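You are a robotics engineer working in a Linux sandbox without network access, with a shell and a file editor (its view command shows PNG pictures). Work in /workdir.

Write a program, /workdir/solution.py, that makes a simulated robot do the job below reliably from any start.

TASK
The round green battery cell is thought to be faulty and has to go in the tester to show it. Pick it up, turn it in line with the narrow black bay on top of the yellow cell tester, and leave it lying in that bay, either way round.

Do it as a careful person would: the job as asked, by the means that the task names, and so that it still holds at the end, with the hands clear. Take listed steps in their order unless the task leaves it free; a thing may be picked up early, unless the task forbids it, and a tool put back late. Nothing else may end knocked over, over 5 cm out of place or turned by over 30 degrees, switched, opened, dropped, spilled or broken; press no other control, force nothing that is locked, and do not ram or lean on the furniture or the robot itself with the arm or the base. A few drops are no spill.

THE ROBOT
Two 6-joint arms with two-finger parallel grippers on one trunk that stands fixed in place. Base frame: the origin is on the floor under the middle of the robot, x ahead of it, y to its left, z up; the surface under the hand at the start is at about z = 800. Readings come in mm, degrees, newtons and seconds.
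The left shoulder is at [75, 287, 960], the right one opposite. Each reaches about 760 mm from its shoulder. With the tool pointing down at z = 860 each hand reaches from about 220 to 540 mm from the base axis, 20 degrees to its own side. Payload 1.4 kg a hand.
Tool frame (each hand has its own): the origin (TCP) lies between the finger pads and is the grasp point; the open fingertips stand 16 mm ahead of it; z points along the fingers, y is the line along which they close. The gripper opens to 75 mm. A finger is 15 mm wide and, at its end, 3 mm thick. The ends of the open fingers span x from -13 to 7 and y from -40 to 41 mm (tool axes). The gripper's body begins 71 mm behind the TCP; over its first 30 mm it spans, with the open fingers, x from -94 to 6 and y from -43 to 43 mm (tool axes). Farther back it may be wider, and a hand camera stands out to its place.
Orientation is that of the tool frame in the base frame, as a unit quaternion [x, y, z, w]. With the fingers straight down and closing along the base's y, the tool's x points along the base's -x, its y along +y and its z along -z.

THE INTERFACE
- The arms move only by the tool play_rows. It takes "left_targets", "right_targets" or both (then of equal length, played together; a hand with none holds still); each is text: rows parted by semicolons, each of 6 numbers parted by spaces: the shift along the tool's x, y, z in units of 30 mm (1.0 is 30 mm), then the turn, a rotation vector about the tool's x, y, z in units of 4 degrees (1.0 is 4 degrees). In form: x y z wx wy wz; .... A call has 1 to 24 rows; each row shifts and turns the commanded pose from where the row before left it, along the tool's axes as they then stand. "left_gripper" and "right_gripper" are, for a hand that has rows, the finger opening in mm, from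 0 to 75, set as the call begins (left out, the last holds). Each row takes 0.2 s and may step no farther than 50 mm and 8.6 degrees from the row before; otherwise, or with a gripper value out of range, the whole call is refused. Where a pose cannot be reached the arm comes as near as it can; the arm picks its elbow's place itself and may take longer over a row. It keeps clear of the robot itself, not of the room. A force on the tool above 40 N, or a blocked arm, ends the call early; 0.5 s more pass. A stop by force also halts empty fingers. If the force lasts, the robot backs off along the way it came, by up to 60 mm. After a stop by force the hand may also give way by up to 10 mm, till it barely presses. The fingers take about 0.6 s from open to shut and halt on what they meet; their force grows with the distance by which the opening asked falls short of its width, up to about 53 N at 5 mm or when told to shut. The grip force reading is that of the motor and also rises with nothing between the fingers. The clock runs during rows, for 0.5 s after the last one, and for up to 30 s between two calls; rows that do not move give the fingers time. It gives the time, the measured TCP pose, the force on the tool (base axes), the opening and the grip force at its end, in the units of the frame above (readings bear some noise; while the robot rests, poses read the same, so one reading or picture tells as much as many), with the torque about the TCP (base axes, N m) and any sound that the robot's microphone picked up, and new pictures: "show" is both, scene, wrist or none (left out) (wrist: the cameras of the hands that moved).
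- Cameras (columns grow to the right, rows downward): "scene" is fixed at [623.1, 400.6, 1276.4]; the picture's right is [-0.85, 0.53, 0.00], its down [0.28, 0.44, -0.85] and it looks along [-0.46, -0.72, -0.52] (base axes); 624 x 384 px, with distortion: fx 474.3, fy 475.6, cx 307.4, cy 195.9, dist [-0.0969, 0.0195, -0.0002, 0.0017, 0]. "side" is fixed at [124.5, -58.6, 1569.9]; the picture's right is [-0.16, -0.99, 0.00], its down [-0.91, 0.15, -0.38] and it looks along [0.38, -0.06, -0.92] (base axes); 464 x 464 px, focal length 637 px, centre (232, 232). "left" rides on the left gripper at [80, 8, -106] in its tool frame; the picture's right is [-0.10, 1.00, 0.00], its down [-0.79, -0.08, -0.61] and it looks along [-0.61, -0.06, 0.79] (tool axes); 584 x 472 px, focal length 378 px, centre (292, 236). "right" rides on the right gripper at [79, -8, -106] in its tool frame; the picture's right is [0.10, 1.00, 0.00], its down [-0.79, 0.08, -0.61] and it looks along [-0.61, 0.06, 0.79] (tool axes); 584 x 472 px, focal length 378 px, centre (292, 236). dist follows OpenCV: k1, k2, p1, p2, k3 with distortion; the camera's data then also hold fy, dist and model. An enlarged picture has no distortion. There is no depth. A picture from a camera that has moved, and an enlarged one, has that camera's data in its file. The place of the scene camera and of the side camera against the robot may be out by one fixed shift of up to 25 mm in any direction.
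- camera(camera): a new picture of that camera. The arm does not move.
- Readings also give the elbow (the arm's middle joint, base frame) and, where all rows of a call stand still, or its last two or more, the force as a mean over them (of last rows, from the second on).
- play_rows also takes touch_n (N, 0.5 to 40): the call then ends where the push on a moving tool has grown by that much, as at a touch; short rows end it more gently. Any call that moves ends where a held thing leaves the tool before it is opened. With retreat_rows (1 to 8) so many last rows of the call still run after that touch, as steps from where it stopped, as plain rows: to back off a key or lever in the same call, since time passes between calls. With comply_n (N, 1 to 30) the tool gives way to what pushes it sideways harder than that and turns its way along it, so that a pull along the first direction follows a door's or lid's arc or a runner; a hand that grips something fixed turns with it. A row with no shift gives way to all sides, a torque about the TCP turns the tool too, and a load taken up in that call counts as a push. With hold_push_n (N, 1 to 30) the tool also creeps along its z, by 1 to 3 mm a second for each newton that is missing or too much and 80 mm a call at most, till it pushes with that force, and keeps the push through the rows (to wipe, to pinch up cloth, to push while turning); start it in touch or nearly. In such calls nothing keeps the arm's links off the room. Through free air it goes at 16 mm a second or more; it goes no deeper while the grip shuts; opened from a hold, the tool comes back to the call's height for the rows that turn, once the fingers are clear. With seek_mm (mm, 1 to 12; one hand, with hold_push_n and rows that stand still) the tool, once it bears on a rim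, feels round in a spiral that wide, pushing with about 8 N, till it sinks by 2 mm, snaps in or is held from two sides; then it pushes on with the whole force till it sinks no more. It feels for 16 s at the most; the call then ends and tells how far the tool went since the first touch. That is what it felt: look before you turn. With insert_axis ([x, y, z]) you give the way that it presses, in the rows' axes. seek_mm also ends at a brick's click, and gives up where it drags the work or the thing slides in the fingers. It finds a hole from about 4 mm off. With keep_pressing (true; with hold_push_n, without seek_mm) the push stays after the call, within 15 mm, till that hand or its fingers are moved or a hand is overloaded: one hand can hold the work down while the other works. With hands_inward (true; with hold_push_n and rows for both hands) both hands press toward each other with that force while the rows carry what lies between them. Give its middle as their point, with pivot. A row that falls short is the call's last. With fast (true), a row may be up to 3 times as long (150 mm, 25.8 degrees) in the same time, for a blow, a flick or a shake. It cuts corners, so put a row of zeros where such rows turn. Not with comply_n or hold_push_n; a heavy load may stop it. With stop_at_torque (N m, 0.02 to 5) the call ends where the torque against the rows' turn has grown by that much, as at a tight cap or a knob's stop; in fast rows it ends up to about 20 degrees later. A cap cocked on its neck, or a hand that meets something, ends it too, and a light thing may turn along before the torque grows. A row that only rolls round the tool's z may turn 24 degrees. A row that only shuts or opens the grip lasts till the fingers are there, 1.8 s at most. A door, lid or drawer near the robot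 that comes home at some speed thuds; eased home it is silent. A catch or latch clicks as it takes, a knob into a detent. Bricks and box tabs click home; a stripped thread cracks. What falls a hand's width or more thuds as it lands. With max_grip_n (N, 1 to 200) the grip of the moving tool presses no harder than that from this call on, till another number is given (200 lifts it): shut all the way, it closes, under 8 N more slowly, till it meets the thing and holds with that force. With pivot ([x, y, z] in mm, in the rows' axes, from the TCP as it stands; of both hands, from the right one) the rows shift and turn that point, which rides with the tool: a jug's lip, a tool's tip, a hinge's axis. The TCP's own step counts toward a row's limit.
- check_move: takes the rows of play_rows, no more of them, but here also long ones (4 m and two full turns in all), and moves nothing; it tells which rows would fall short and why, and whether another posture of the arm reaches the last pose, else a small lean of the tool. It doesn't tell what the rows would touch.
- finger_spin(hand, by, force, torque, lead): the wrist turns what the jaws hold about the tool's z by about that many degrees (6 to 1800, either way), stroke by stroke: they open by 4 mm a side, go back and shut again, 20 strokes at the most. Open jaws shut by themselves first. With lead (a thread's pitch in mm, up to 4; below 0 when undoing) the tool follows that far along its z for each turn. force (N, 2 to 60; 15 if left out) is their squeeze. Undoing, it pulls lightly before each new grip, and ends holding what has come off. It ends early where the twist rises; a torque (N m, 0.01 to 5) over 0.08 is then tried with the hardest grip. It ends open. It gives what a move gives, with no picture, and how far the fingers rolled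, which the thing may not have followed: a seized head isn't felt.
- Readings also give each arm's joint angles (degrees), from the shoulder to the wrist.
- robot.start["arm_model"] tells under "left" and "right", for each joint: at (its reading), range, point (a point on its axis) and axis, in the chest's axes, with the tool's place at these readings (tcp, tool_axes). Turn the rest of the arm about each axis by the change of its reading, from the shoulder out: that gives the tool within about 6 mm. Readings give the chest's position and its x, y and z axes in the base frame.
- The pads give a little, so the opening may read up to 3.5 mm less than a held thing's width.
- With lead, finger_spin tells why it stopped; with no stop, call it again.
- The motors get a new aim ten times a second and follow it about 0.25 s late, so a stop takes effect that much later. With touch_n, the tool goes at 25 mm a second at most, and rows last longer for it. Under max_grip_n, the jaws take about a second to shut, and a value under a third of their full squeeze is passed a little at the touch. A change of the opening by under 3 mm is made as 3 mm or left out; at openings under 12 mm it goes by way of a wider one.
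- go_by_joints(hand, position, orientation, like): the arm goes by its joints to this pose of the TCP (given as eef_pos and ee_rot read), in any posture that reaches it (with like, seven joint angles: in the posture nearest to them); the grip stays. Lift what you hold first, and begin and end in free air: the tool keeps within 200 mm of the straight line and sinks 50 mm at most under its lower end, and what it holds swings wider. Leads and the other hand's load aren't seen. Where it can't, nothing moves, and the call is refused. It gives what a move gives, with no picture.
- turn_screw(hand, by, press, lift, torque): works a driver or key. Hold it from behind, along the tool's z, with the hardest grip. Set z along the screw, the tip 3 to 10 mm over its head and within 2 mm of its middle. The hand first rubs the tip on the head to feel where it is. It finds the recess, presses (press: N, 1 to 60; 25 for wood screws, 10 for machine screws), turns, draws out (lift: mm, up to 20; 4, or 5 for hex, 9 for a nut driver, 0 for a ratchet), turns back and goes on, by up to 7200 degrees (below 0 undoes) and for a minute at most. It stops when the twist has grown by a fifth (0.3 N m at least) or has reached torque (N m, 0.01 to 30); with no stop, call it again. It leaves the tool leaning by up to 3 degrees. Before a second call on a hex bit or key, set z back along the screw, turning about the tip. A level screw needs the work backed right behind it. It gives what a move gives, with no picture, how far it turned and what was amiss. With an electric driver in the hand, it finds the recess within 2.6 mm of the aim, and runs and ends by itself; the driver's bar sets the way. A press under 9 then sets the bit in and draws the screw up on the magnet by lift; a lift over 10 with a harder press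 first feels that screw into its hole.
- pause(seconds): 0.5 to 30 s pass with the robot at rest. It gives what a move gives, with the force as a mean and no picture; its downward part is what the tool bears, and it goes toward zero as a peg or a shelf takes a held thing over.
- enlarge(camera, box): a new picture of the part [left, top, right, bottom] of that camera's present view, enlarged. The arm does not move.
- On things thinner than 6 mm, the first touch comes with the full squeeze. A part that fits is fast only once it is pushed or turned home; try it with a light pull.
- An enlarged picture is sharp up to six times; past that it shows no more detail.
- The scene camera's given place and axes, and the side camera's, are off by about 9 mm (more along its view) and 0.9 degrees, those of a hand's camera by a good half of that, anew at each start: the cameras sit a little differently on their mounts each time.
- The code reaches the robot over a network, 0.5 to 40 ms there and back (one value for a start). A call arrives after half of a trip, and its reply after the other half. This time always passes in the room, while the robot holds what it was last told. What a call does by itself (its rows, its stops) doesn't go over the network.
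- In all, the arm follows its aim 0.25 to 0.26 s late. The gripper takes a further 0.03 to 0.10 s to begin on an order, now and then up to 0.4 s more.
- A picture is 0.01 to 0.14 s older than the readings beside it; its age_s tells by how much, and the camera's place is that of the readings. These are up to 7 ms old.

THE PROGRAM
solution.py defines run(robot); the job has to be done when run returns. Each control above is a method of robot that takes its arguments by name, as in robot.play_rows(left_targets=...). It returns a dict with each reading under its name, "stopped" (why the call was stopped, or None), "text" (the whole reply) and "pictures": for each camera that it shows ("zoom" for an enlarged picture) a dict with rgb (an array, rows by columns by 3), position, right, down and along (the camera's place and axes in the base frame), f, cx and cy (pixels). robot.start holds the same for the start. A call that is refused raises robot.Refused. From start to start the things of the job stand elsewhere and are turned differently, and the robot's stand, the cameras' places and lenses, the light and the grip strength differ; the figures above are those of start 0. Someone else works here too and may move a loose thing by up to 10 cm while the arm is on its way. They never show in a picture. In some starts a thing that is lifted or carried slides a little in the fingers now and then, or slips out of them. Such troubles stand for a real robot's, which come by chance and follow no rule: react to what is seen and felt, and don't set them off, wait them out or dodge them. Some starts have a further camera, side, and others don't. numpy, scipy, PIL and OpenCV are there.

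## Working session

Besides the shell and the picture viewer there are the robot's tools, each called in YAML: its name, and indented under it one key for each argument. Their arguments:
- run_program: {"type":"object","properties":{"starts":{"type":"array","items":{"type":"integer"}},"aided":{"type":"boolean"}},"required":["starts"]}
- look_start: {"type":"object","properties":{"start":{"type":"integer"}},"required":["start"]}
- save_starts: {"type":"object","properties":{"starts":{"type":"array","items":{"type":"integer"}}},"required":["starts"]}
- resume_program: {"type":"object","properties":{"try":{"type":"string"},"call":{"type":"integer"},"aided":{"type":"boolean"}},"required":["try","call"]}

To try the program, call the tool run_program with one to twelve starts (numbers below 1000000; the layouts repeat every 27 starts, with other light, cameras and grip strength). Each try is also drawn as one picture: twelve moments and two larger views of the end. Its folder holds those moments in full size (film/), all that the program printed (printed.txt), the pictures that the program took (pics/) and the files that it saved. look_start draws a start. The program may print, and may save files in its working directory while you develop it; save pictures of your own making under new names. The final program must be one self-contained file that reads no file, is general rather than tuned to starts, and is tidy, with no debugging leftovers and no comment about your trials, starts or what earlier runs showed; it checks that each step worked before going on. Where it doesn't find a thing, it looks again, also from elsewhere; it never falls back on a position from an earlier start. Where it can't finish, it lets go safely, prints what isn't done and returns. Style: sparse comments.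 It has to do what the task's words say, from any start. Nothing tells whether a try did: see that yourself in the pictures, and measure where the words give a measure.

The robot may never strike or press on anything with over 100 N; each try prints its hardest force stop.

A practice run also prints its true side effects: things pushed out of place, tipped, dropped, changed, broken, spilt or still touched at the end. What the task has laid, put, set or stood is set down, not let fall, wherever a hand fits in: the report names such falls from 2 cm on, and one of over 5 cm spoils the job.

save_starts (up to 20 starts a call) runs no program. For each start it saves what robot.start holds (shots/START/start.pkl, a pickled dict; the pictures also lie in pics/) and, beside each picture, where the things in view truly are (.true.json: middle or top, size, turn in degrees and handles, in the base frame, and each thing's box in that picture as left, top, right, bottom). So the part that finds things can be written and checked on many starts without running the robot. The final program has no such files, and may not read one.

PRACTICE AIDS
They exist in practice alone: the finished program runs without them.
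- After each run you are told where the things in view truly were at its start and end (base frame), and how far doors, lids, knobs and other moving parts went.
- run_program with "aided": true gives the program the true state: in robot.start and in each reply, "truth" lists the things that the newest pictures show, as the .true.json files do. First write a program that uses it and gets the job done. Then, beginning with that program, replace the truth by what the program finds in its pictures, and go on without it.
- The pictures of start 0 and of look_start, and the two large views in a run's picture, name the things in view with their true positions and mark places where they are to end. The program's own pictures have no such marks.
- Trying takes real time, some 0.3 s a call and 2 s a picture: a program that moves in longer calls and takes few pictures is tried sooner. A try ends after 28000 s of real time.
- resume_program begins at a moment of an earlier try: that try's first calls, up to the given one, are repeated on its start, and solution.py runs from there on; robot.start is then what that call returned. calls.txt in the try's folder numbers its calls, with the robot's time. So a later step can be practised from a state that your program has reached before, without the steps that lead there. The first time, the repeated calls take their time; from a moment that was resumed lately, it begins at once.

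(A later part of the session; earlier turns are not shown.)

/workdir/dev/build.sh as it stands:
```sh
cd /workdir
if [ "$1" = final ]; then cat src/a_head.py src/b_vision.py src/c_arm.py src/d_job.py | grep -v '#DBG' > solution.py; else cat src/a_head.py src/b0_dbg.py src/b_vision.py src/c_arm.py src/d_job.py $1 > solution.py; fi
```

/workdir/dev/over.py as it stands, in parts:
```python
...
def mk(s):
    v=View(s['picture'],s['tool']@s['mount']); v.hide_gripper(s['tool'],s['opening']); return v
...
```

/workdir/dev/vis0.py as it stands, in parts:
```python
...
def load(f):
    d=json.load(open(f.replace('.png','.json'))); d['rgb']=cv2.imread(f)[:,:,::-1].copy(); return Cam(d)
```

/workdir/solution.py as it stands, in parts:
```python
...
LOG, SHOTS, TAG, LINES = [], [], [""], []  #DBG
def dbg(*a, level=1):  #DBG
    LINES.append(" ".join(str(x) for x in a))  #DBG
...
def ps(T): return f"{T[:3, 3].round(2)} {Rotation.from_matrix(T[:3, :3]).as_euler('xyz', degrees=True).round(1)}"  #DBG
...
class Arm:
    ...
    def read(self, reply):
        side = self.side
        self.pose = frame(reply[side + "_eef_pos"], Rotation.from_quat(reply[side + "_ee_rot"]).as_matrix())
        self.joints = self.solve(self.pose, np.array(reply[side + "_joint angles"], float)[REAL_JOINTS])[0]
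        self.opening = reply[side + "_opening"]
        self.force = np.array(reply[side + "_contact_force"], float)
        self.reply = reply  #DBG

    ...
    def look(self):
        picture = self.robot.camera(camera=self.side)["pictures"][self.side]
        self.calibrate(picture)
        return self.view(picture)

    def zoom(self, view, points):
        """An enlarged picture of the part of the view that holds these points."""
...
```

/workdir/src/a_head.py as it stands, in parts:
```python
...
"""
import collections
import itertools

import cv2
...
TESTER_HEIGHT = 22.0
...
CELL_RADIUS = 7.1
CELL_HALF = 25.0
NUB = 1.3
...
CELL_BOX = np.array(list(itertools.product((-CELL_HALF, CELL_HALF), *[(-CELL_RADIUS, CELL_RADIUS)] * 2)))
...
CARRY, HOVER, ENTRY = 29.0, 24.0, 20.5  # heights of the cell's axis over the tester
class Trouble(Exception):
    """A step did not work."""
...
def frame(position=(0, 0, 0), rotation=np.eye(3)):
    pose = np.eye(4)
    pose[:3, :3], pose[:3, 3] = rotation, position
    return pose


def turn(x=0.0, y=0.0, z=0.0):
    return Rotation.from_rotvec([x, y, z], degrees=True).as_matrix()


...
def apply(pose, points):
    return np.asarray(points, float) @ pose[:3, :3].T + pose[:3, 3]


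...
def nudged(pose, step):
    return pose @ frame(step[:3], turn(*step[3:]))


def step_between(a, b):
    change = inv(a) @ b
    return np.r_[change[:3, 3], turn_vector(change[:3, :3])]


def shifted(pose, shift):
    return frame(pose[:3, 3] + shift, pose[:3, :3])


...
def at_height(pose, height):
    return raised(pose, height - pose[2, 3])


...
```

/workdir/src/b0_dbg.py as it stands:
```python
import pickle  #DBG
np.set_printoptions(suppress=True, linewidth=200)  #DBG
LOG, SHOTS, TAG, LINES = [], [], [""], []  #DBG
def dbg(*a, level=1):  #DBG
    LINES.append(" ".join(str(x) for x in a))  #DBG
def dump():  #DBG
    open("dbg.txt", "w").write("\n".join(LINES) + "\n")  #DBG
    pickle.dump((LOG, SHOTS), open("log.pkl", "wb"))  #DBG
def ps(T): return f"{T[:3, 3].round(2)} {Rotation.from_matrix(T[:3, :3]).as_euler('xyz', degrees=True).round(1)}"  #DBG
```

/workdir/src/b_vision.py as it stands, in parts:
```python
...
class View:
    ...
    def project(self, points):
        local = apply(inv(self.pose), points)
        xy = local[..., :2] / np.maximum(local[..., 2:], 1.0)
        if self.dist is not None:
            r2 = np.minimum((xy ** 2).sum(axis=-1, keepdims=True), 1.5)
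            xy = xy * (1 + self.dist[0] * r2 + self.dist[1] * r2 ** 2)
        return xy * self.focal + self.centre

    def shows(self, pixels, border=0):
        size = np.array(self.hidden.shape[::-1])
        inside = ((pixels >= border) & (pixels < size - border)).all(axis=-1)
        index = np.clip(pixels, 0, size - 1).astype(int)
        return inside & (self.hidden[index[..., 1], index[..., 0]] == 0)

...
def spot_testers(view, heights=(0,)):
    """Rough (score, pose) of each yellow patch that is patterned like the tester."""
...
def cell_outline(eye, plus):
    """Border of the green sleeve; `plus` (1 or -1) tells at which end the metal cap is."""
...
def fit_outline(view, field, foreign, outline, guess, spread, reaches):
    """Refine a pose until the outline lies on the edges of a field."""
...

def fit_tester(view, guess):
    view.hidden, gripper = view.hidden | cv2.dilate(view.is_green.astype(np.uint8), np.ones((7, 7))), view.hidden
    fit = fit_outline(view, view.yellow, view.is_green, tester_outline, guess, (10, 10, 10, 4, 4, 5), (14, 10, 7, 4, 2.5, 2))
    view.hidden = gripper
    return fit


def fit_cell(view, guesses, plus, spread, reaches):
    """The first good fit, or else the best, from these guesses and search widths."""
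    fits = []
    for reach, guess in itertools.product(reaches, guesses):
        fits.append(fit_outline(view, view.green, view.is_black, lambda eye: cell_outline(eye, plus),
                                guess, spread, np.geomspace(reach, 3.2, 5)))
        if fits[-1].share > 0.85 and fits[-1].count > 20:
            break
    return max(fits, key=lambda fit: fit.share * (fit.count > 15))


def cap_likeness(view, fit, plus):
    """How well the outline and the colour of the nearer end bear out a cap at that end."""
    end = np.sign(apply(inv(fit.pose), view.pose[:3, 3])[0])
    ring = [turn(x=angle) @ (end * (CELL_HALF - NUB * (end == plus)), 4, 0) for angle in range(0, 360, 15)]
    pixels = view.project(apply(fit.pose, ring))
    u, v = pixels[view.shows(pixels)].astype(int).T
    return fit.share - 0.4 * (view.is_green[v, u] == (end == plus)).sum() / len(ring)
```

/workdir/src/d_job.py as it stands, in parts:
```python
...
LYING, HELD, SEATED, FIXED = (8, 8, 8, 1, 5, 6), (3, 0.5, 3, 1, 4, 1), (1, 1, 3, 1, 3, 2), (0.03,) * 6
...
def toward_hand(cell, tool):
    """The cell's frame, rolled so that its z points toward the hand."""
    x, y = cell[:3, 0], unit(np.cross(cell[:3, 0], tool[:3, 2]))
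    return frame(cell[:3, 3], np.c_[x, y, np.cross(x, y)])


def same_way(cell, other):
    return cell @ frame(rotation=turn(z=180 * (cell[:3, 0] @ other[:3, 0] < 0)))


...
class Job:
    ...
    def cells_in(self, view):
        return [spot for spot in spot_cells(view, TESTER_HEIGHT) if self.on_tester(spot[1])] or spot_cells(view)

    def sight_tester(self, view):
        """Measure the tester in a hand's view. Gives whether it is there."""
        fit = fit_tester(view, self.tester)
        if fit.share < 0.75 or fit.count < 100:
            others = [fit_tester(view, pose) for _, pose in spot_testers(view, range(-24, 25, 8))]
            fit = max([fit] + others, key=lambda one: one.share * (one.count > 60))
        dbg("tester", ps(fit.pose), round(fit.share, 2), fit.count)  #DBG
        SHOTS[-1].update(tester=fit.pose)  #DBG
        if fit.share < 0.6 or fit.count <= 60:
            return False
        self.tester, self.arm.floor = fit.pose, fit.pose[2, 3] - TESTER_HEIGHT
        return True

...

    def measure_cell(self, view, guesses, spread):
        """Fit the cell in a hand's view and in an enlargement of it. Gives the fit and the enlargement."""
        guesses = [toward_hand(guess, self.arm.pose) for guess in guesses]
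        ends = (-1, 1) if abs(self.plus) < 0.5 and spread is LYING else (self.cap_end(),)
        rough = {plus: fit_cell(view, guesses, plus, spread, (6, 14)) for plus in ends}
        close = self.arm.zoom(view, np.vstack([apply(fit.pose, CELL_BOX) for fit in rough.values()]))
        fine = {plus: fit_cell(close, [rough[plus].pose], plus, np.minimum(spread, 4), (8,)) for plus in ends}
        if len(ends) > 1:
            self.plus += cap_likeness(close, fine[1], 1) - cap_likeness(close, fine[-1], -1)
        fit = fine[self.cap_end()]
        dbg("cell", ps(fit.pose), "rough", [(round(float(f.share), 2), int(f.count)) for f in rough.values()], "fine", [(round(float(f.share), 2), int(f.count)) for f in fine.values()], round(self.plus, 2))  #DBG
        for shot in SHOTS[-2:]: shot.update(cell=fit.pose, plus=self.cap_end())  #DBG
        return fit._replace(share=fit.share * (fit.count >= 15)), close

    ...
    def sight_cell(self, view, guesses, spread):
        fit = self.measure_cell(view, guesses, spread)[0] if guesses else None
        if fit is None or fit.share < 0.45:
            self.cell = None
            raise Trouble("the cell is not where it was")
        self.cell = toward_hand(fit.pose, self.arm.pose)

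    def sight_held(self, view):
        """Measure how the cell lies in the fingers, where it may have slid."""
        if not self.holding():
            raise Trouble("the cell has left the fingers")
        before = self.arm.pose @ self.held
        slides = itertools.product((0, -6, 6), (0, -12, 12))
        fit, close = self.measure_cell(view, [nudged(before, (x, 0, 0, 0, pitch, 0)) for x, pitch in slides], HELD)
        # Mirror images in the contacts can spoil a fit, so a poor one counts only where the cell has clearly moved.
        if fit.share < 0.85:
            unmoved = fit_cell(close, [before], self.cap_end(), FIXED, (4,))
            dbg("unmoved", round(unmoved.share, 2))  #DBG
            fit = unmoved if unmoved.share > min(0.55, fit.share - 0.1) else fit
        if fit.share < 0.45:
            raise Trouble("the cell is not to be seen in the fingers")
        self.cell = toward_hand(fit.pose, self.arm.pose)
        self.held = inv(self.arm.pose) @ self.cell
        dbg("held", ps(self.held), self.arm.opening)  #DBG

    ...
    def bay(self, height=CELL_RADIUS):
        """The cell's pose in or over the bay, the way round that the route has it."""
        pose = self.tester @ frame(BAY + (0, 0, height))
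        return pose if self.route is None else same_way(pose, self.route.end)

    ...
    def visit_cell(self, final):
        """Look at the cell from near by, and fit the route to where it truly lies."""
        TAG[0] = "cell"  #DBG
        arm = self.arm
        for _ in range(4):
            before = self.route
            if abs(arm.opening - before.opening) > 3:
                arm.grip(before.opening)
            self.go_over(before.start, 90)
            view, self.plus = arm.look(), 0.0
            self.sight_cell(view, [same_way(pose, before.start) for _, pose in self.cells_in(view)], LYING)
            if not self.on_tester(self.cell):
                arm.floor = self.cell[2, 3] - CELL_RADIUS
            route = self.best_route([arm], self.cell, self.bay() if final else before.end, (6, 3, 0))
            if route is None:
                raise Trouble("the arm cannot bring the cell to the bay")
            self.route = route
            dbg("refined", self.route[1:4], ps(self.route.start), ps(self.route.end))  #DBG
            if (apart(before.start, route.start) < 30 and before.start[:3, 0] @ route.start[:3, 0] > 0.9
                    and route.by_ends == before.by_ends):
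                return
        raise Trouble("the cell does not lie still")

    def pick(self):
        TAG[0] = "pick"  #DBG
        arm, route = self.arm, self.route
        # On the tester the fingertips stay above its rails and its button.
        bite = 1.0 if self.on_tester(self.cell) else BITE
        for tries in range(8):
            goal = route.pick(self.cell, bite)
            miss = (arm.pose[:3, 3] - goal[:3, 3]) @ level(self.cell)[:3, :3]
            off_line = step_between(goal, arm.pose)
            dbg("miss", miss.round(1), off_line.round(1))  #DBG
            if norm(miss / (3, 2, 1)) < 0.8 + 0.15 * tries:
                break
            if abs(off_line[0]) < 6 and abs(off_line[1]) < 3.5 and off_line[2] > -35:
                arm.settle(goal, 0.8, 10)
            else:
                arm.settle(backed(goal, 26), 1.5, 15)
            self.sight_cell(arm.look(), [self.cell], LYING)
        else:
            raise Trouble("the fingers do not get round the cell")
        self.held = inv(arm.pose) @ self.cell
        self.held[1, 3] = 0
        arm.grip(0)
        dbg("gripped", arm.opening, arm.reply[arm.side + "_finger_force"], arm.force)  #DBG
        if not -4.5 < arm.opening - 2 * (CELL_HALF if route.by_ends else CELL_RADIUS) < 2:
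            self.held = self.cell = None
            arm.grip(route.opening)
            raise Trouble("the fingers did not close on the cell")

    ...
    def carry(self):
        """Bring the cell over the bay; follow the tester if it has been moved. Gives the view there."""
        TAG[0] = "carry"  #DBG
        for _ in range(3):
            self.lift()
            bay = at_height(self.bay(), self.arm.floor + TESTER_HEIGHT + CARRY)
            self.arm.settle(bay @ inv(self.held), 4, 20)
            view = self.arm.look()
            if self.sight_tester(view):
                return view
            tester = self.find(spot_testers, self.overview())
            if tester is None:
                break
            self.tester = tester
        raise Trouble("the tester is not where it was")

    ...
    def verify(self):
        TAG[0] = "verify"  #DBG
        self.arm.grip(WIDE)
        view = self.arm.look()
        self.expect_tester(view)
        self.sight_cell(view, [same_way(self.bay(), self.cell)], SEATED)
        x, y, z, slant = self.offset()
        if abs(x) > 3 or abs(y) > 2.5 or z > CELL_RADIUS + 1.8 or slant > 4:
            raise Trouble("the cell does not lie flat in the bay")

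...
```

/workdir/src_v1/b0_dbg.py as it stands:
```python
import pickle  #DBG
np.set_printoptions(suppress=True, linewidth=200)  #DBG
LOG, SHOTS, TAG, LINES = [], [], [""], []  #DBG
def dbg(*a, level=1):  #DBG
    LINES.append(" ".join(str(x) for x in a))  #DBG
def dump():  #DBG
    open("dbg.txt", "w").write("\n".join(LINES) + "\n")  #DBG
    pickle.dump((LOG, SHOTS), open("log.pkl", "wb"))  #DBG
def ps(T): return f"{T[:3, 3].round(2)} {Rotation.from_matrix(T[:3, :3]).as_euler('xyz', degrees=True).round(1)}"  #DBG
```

```bash
cd /workdir && python - <<'EOF'
p='src/b_vision.py'; s=open(p).read()
old=s[s.index("def cap_likeness("):]
new='''def cap_likeness(view, fit, plus):
    """How well the outline and the colour of the nearer end bear out a cap at that end."""
    end = np.sign(apply(inv(fit.pose), view.pose[:3, 3])[0])
    ring = [turn(x=angle) @ (end * (CELL_HALF - NUB * (end == plus)), 4, 0) for angle in range(0, 360, 15)]
    pixels = view.project(apply(fit.pose, ring))
    u, v = pixels[view.shows(pixels)].astype(int).T
    red, green, _ = cv2.split(view.rgb)
    tint = (green - red) / (green + red + 10)
    greenish = tint[v, u] > np.median(tint) + 0.07
    return fit.share - 0.4 * (greenish == (end == plus)).sum() / len(ring)


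'''
s=s.replace(old,new)
old=s[s.index("def fit_tester("):s.index("def fit_cell(")]
new='''def fit_tester(view, guesses):
    """The first good fit from these guesses, or else the best."""
    view, fits = copy.copy(view), []
    view.hidden = view.hidden | cv2.dilate(view.is_green.astype(np.uint8), np.ones((7, 7)))
    for guess in guesses:
        fit = fit_outline(view, view.yellow, view.is_green, tester_outline, guess, (10, 10, 10, 4, 4, 5),
                          (14, 10, 7, 4, 2.5, 2))
        fits.append(fit._replace(share=fit.share * (fit.count > 60)))
        if fit.share > 0.8 and fit.count > 100:
            break
    return max(fits, key=lambda fit: fit.share)


def tester_guesses(view, expected):
    """Where the tester should be, then where its colour is, also for a camera that tilts unread."""
    yield expected
    for tilt in ((0, 0), (0, -7), (0, 7), (-7, 0), (7, 0)):
        tilted = copy.copy(view)
        tilted.pose = frame(view.pose[:3, 3], turn(*tilt) @ view.pose[:3, :3])
        for _, pose in spot_testers(tilted, range(-40, 41, 10)):
            yield view.pose @ inv(tilted.pose) @ pose


'''
s=s.replace(old,new); open(p,'w').write(s)

p='src/a_head.py'; s=open(p).read()
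s=s.replace("import collections\n","import collections\nimport copy\n"); open(p,'w').write(s)

p='src/d_job.py'; s=open(p).read()
old=s[s.index("        fit = fit_tester(view, self.tester)"):s.index('        dbg("tester", ps')]
s=s.replace(old,"        fit = fit_tester(view, tester_guesses(view, self.tester))\n")
s=s.replace("if fit.share < 0.6 or fit.count <= 60:","if fit.share < 0.6:")
old=s[s.index("    def measure_cell("):s.index("    def sight_held(")]
new='''    def measure_cell(self, view, guesses, spread, ends):
        """Fit the cell, with its cap at each of these ends, in a hand's view and in an enlargement of it."""
        guesses = [toward_hand(guess, self.arm.pose) for guess in guesses]
        rough = {plus: fit_cell(view, guesses, plus, spread, (6, 14)) for plus in ends}
        close = self.arm.zoom(view, np.vstack([apply(fit.pose, CELL_BOX) for fit in rough.values()]))
        fine = {plus: fit_cell(close, [rough[plus].pose], plus, np.minimum(spread, 4), (8,)) for plus in ends}
        dbg("   fits rough", [(round(float(f.share), 2), int(f.count)) for f in rough.values()], "fine", [(round(float(f.share), 2), int(f.count)) for f in fine.values()], round(self.plus, 2))  #DBG
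        return fine, close

    def cap_end(self):
        return 1 if self.plus > 0 else -1

    def accept_cell(self, fit):
        dbg("cell", ps(fit.pose), round(fit.share, 2), round(self.plus, 2))  #DBG
        for shot in SHOTS[-2:]: shot.update(cell=fit.pose, plus=self.cap_end())  #DBG
        if fit.share < 0.45:
            self.cell = None
            raise Trouble("the cell is not where it was")
        self.cell = toward_hand(fit.pose, self.arm.pose)

    def sight_lying(self, view, guesses):
        """Measure the loose cell, and learn at which end its cap is."""
        ends = (-1, 1) if abs(self.plus) < 0.5 else (self.cap_end(),)
        fits, close = self.measure_cell(view, guesses, LYING, ends)
        if len(ends) > 1:
            self.plus += cap_likeness(close, fits[1], 1) - cap_likeness(close, fits[-1], -1)
        self.accept_cell(fits[self.cap_end()])

'''
s=s.replace(old,new)
old=s[s.index("        fit, close = self.measure_cell(view, [nudged"):s.index("        self.held = inv(self.arm.pose) @ self.cell\n        dbg(\"held\"")]
new='''        guesses = [nudged(before, (x, 0, 0, 0, pitch, 0)) for x, pitch in slides]
        fits, close = self.measure_cell(view, guesses, HELD, (self.cap_end(),))
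        fit = fits[self.cap_end()]
        # Mirror images in the contacts can spoil a fit, so a poor one counts only where the cell has clearly moved.
        if fit.share < 0.85:
            unmoved = fit_cell(close, [before], self.cap_end(), FIXED, (4,))
            dbg("unmoved", round(unmoved.share, 2))  #DBG
            fit = unmoved if unmoved.share > min(0.55, fit.share - 0.1) else fit
        self.accept_cell(fit)
'''
s=s.replace(old,new)
s=s.replace('''            self.sight_cell(view, [same_way(pose, before.start) for _, pose in self.cells_in(view)], LYING)
''','''            self.sight_lying(view, [same_way(pose, before.start) for _, pose in self.cells_in(view)] or [before.start])
''')
s=s.replace("self.sight_cell(arm.look(), [self.cell], LYING)","self.sight_lying(arm.look(), [self.cell])")
s=s.replace('''        self.sight_cell(view, [same_way(self.bay(), self.cell)], SEATED)
''','''        fits = self.measure_cell(view, [self.bay()], SEATED, (-1, 1))[0]
        self.accept_cell(max(fits.values(), key=lambda fit: fit.share))
''')
s=s.replace("z > CELL_RADIUS + 1.8","z > CELL_RADIUS + 1.4")
open(p,'w').write(s)
p='src/b_vision.py'; s=open(p).read()
old=s[s.index("    fits = []\n    for reach, guess"):s.index("def cap_likeness")]
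new='''    fits = []
    for reach, guess in itertools.product(reaches, guesses):
        fit = fit_outline(view, view.green, view.is_black, lambda eye: cell_outline(eye, plus), guess, spread,
                          np.geomspace(reach, 3.2, 5))
        fits.append(fit._replace(share=fit.share * (fit.count > 15)))
        if fit.share > 0.85 and fit.count > 20:
            break
    return max(fits, key=lambda fit: fit.share)


'''
s=s.replace(old,new); open(p,'w').write(s)
EOF
sh dev/build.sh; grep -n "sight_cell" solution.py; cat > dev/t_t2.py <<'EOF'
import sys,pickle,cv2,numpy as np,glob,time; sys.path[:0]=['/workdir','/workdir/dev']
from over import *
L,S=pickle.load(open('runs/019_start112/log.pkl','rb'))
v=mk(S[2]); t=time.time(); f=fit_tester(v,tester_guesses(v,frame((501.75,-38.42,822)))); print(ps(f.pose),f[1:],time.time()-t)
# recovery from bad expectations, on logged views
rng=np.random.default_rng(0)
for f in sorted(glob.glob('runs/019*/log.pkl')+glob.glob('runs/017*/log.pkl')):
    L,S=pickle.load(open(f,'rb')); T=[s for s in S if 'tester' in s and s is not S[2]]; out=[]
    for s in (T[0],T[2],T[-1]):
        true=s['tester']; s=dict(s)
        off=frame(rng.normal(0,8,3),turn(*rng.normal(0,4,3))); s['tool']=s['tool']@off; ch=s['tool']@inv(s['tool']@inv(off)); true=ch@true
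        v=mk(s); v.floor=s['tester'][2,3]-22; t=time.time(); fit=fit_tester(v,tester_guesses(v,shifted(s['tester'],(60,60,0))))
        out.append(f"{fit.share:.2f} err {norm(step_between(true,fit.pose)[:3]):.1f} {time.time()-t:.1f}s")
    print(f[5:17],*out,sep=' | ')
# cap decision
for f in sorted(glob.glob('runs/019*/log.pkl')+glob.glob('runs/017*/log.pkl')):
    L,S=pickle.load(open(f,'rb')); out=[]
    for s in [s for s in S if 'cell' in s and s['picture']['f']>400 and s['tag'] in('cell','pick')][:4]:
        i=[k for k,x in enumerate(S) if x is s][0]; v,z=mk(S[i-1]),mk(s); end=np.sign(apply(inv(s['cell']),v.pose[:3,3])[0]); c={}
        for plus in (end,-end):
            r=fit_cell(v,[nudged(s['cell'],(1,1,2,0,1,1))],plus,LYING,(6,14)); c[plus]=cap_likeness(z,fit_cell(z,[r.pose],plus,np.minimum(LYING,4),(8,)),plus)
        out.append(round(float(c[end]-c[-end]),2))
    print(f[5:17],out)
EOF
python dev/t_t2.py
```

```text
[541.74 -22.45 868.31] [ 6.7 -9.9 -2.8] (np.float64(1.0), np.int64(314)) 0.757946252822876
017_start10/ | 0.99 err 0.2 0.4s | 0.99 err 0.2 1.1s | 0.96 err 0.1 0.4s
017_start20/ | 0.98 err 0.4 0.4s | 1.00 err 0.3 0.4s | 0.99 err 0.3 0.4s
019_start108 | 0.99 err 0.5 0.4s | 0.96 err 0.4 0.4s | 0.99 err 0.4 0.4s
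019_start109 | 0.99 err 0.4 0.4s | 0.99 err 0.3 0.4s | 1.00 err 0.3 0.4s
019_start110 | 0.98 err 0.5 0.4s | 0.99 err 0.4 0.4s | 0.99 err 0.4 0.4s
019_start111 | 0.98 err 0.5 0.4s | 0.95 err 0.5 0.4s | 0.88 err 0.5 0.4s
019_start112 | 1.00 err 0.5 0.4s | 1.00 err 0.3 0.4s | 0.99 err 0.3 0.4s
019_start113 | 0.98 err 0.5 0.4s | 0.98 err 0.3 0.4s | 1.00 err 0.4 0.4s
019_start114 | 0.99 err 0.6 0.4s | 0.94 err 0.3 0.4s | 0.92 err 0.2 1.2s
019_start115 | 0.98 err 0.5 0.4s | 0.97 err 0.4 0.4s | 0.98 err 0.4 0.4s
019_start116 | 1.00 err 0.5 0.4s | 0.99 err 0.4 0.4s | 0.99 err 0.4 0.4s
017_start10/ [-0.03, -0.4, -0.4, -0.43]
017_start20/ [-0.41, -0.4, -0.4, -0.45]
019_start108 [0.07, 0.39, 0.36]
019_start109 [0.47, 0.4, 0.47]
019_start110 [-0.18, -0.4, -0.43, -0.39]
019_start111 [0.14, -0.24, -0.41, -0.45]
019_start112 [-0.4, -0.37, -0.41, -0.4]
019_start113 [0.21, 0.28, 0.36]
019_start114 [-0.4, -0.39, -0.39, -0.39]
019_start115 [-0.22, -0.39, -0.39]
019_start116 [0.21, 0.41, 0.38]
```

```bash
cd /workdir && python - <<'EOF'
p='src/d_job.py'; s=open(p).read()
s=s.replace('''            bay = at_height(self.bay(), self.arm.floor + TESTER_HEIGHT + CARRY)
''','''            bay = at_height(self.bay(), max(self.tester[2, 3], self.arm.floor + TESTER_HEIGHT) + CARRY)
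''')
open(p,'w').write(s)
EOF
sh dev/build.sh && python -c "import solution"
```

```text
(no output)
```

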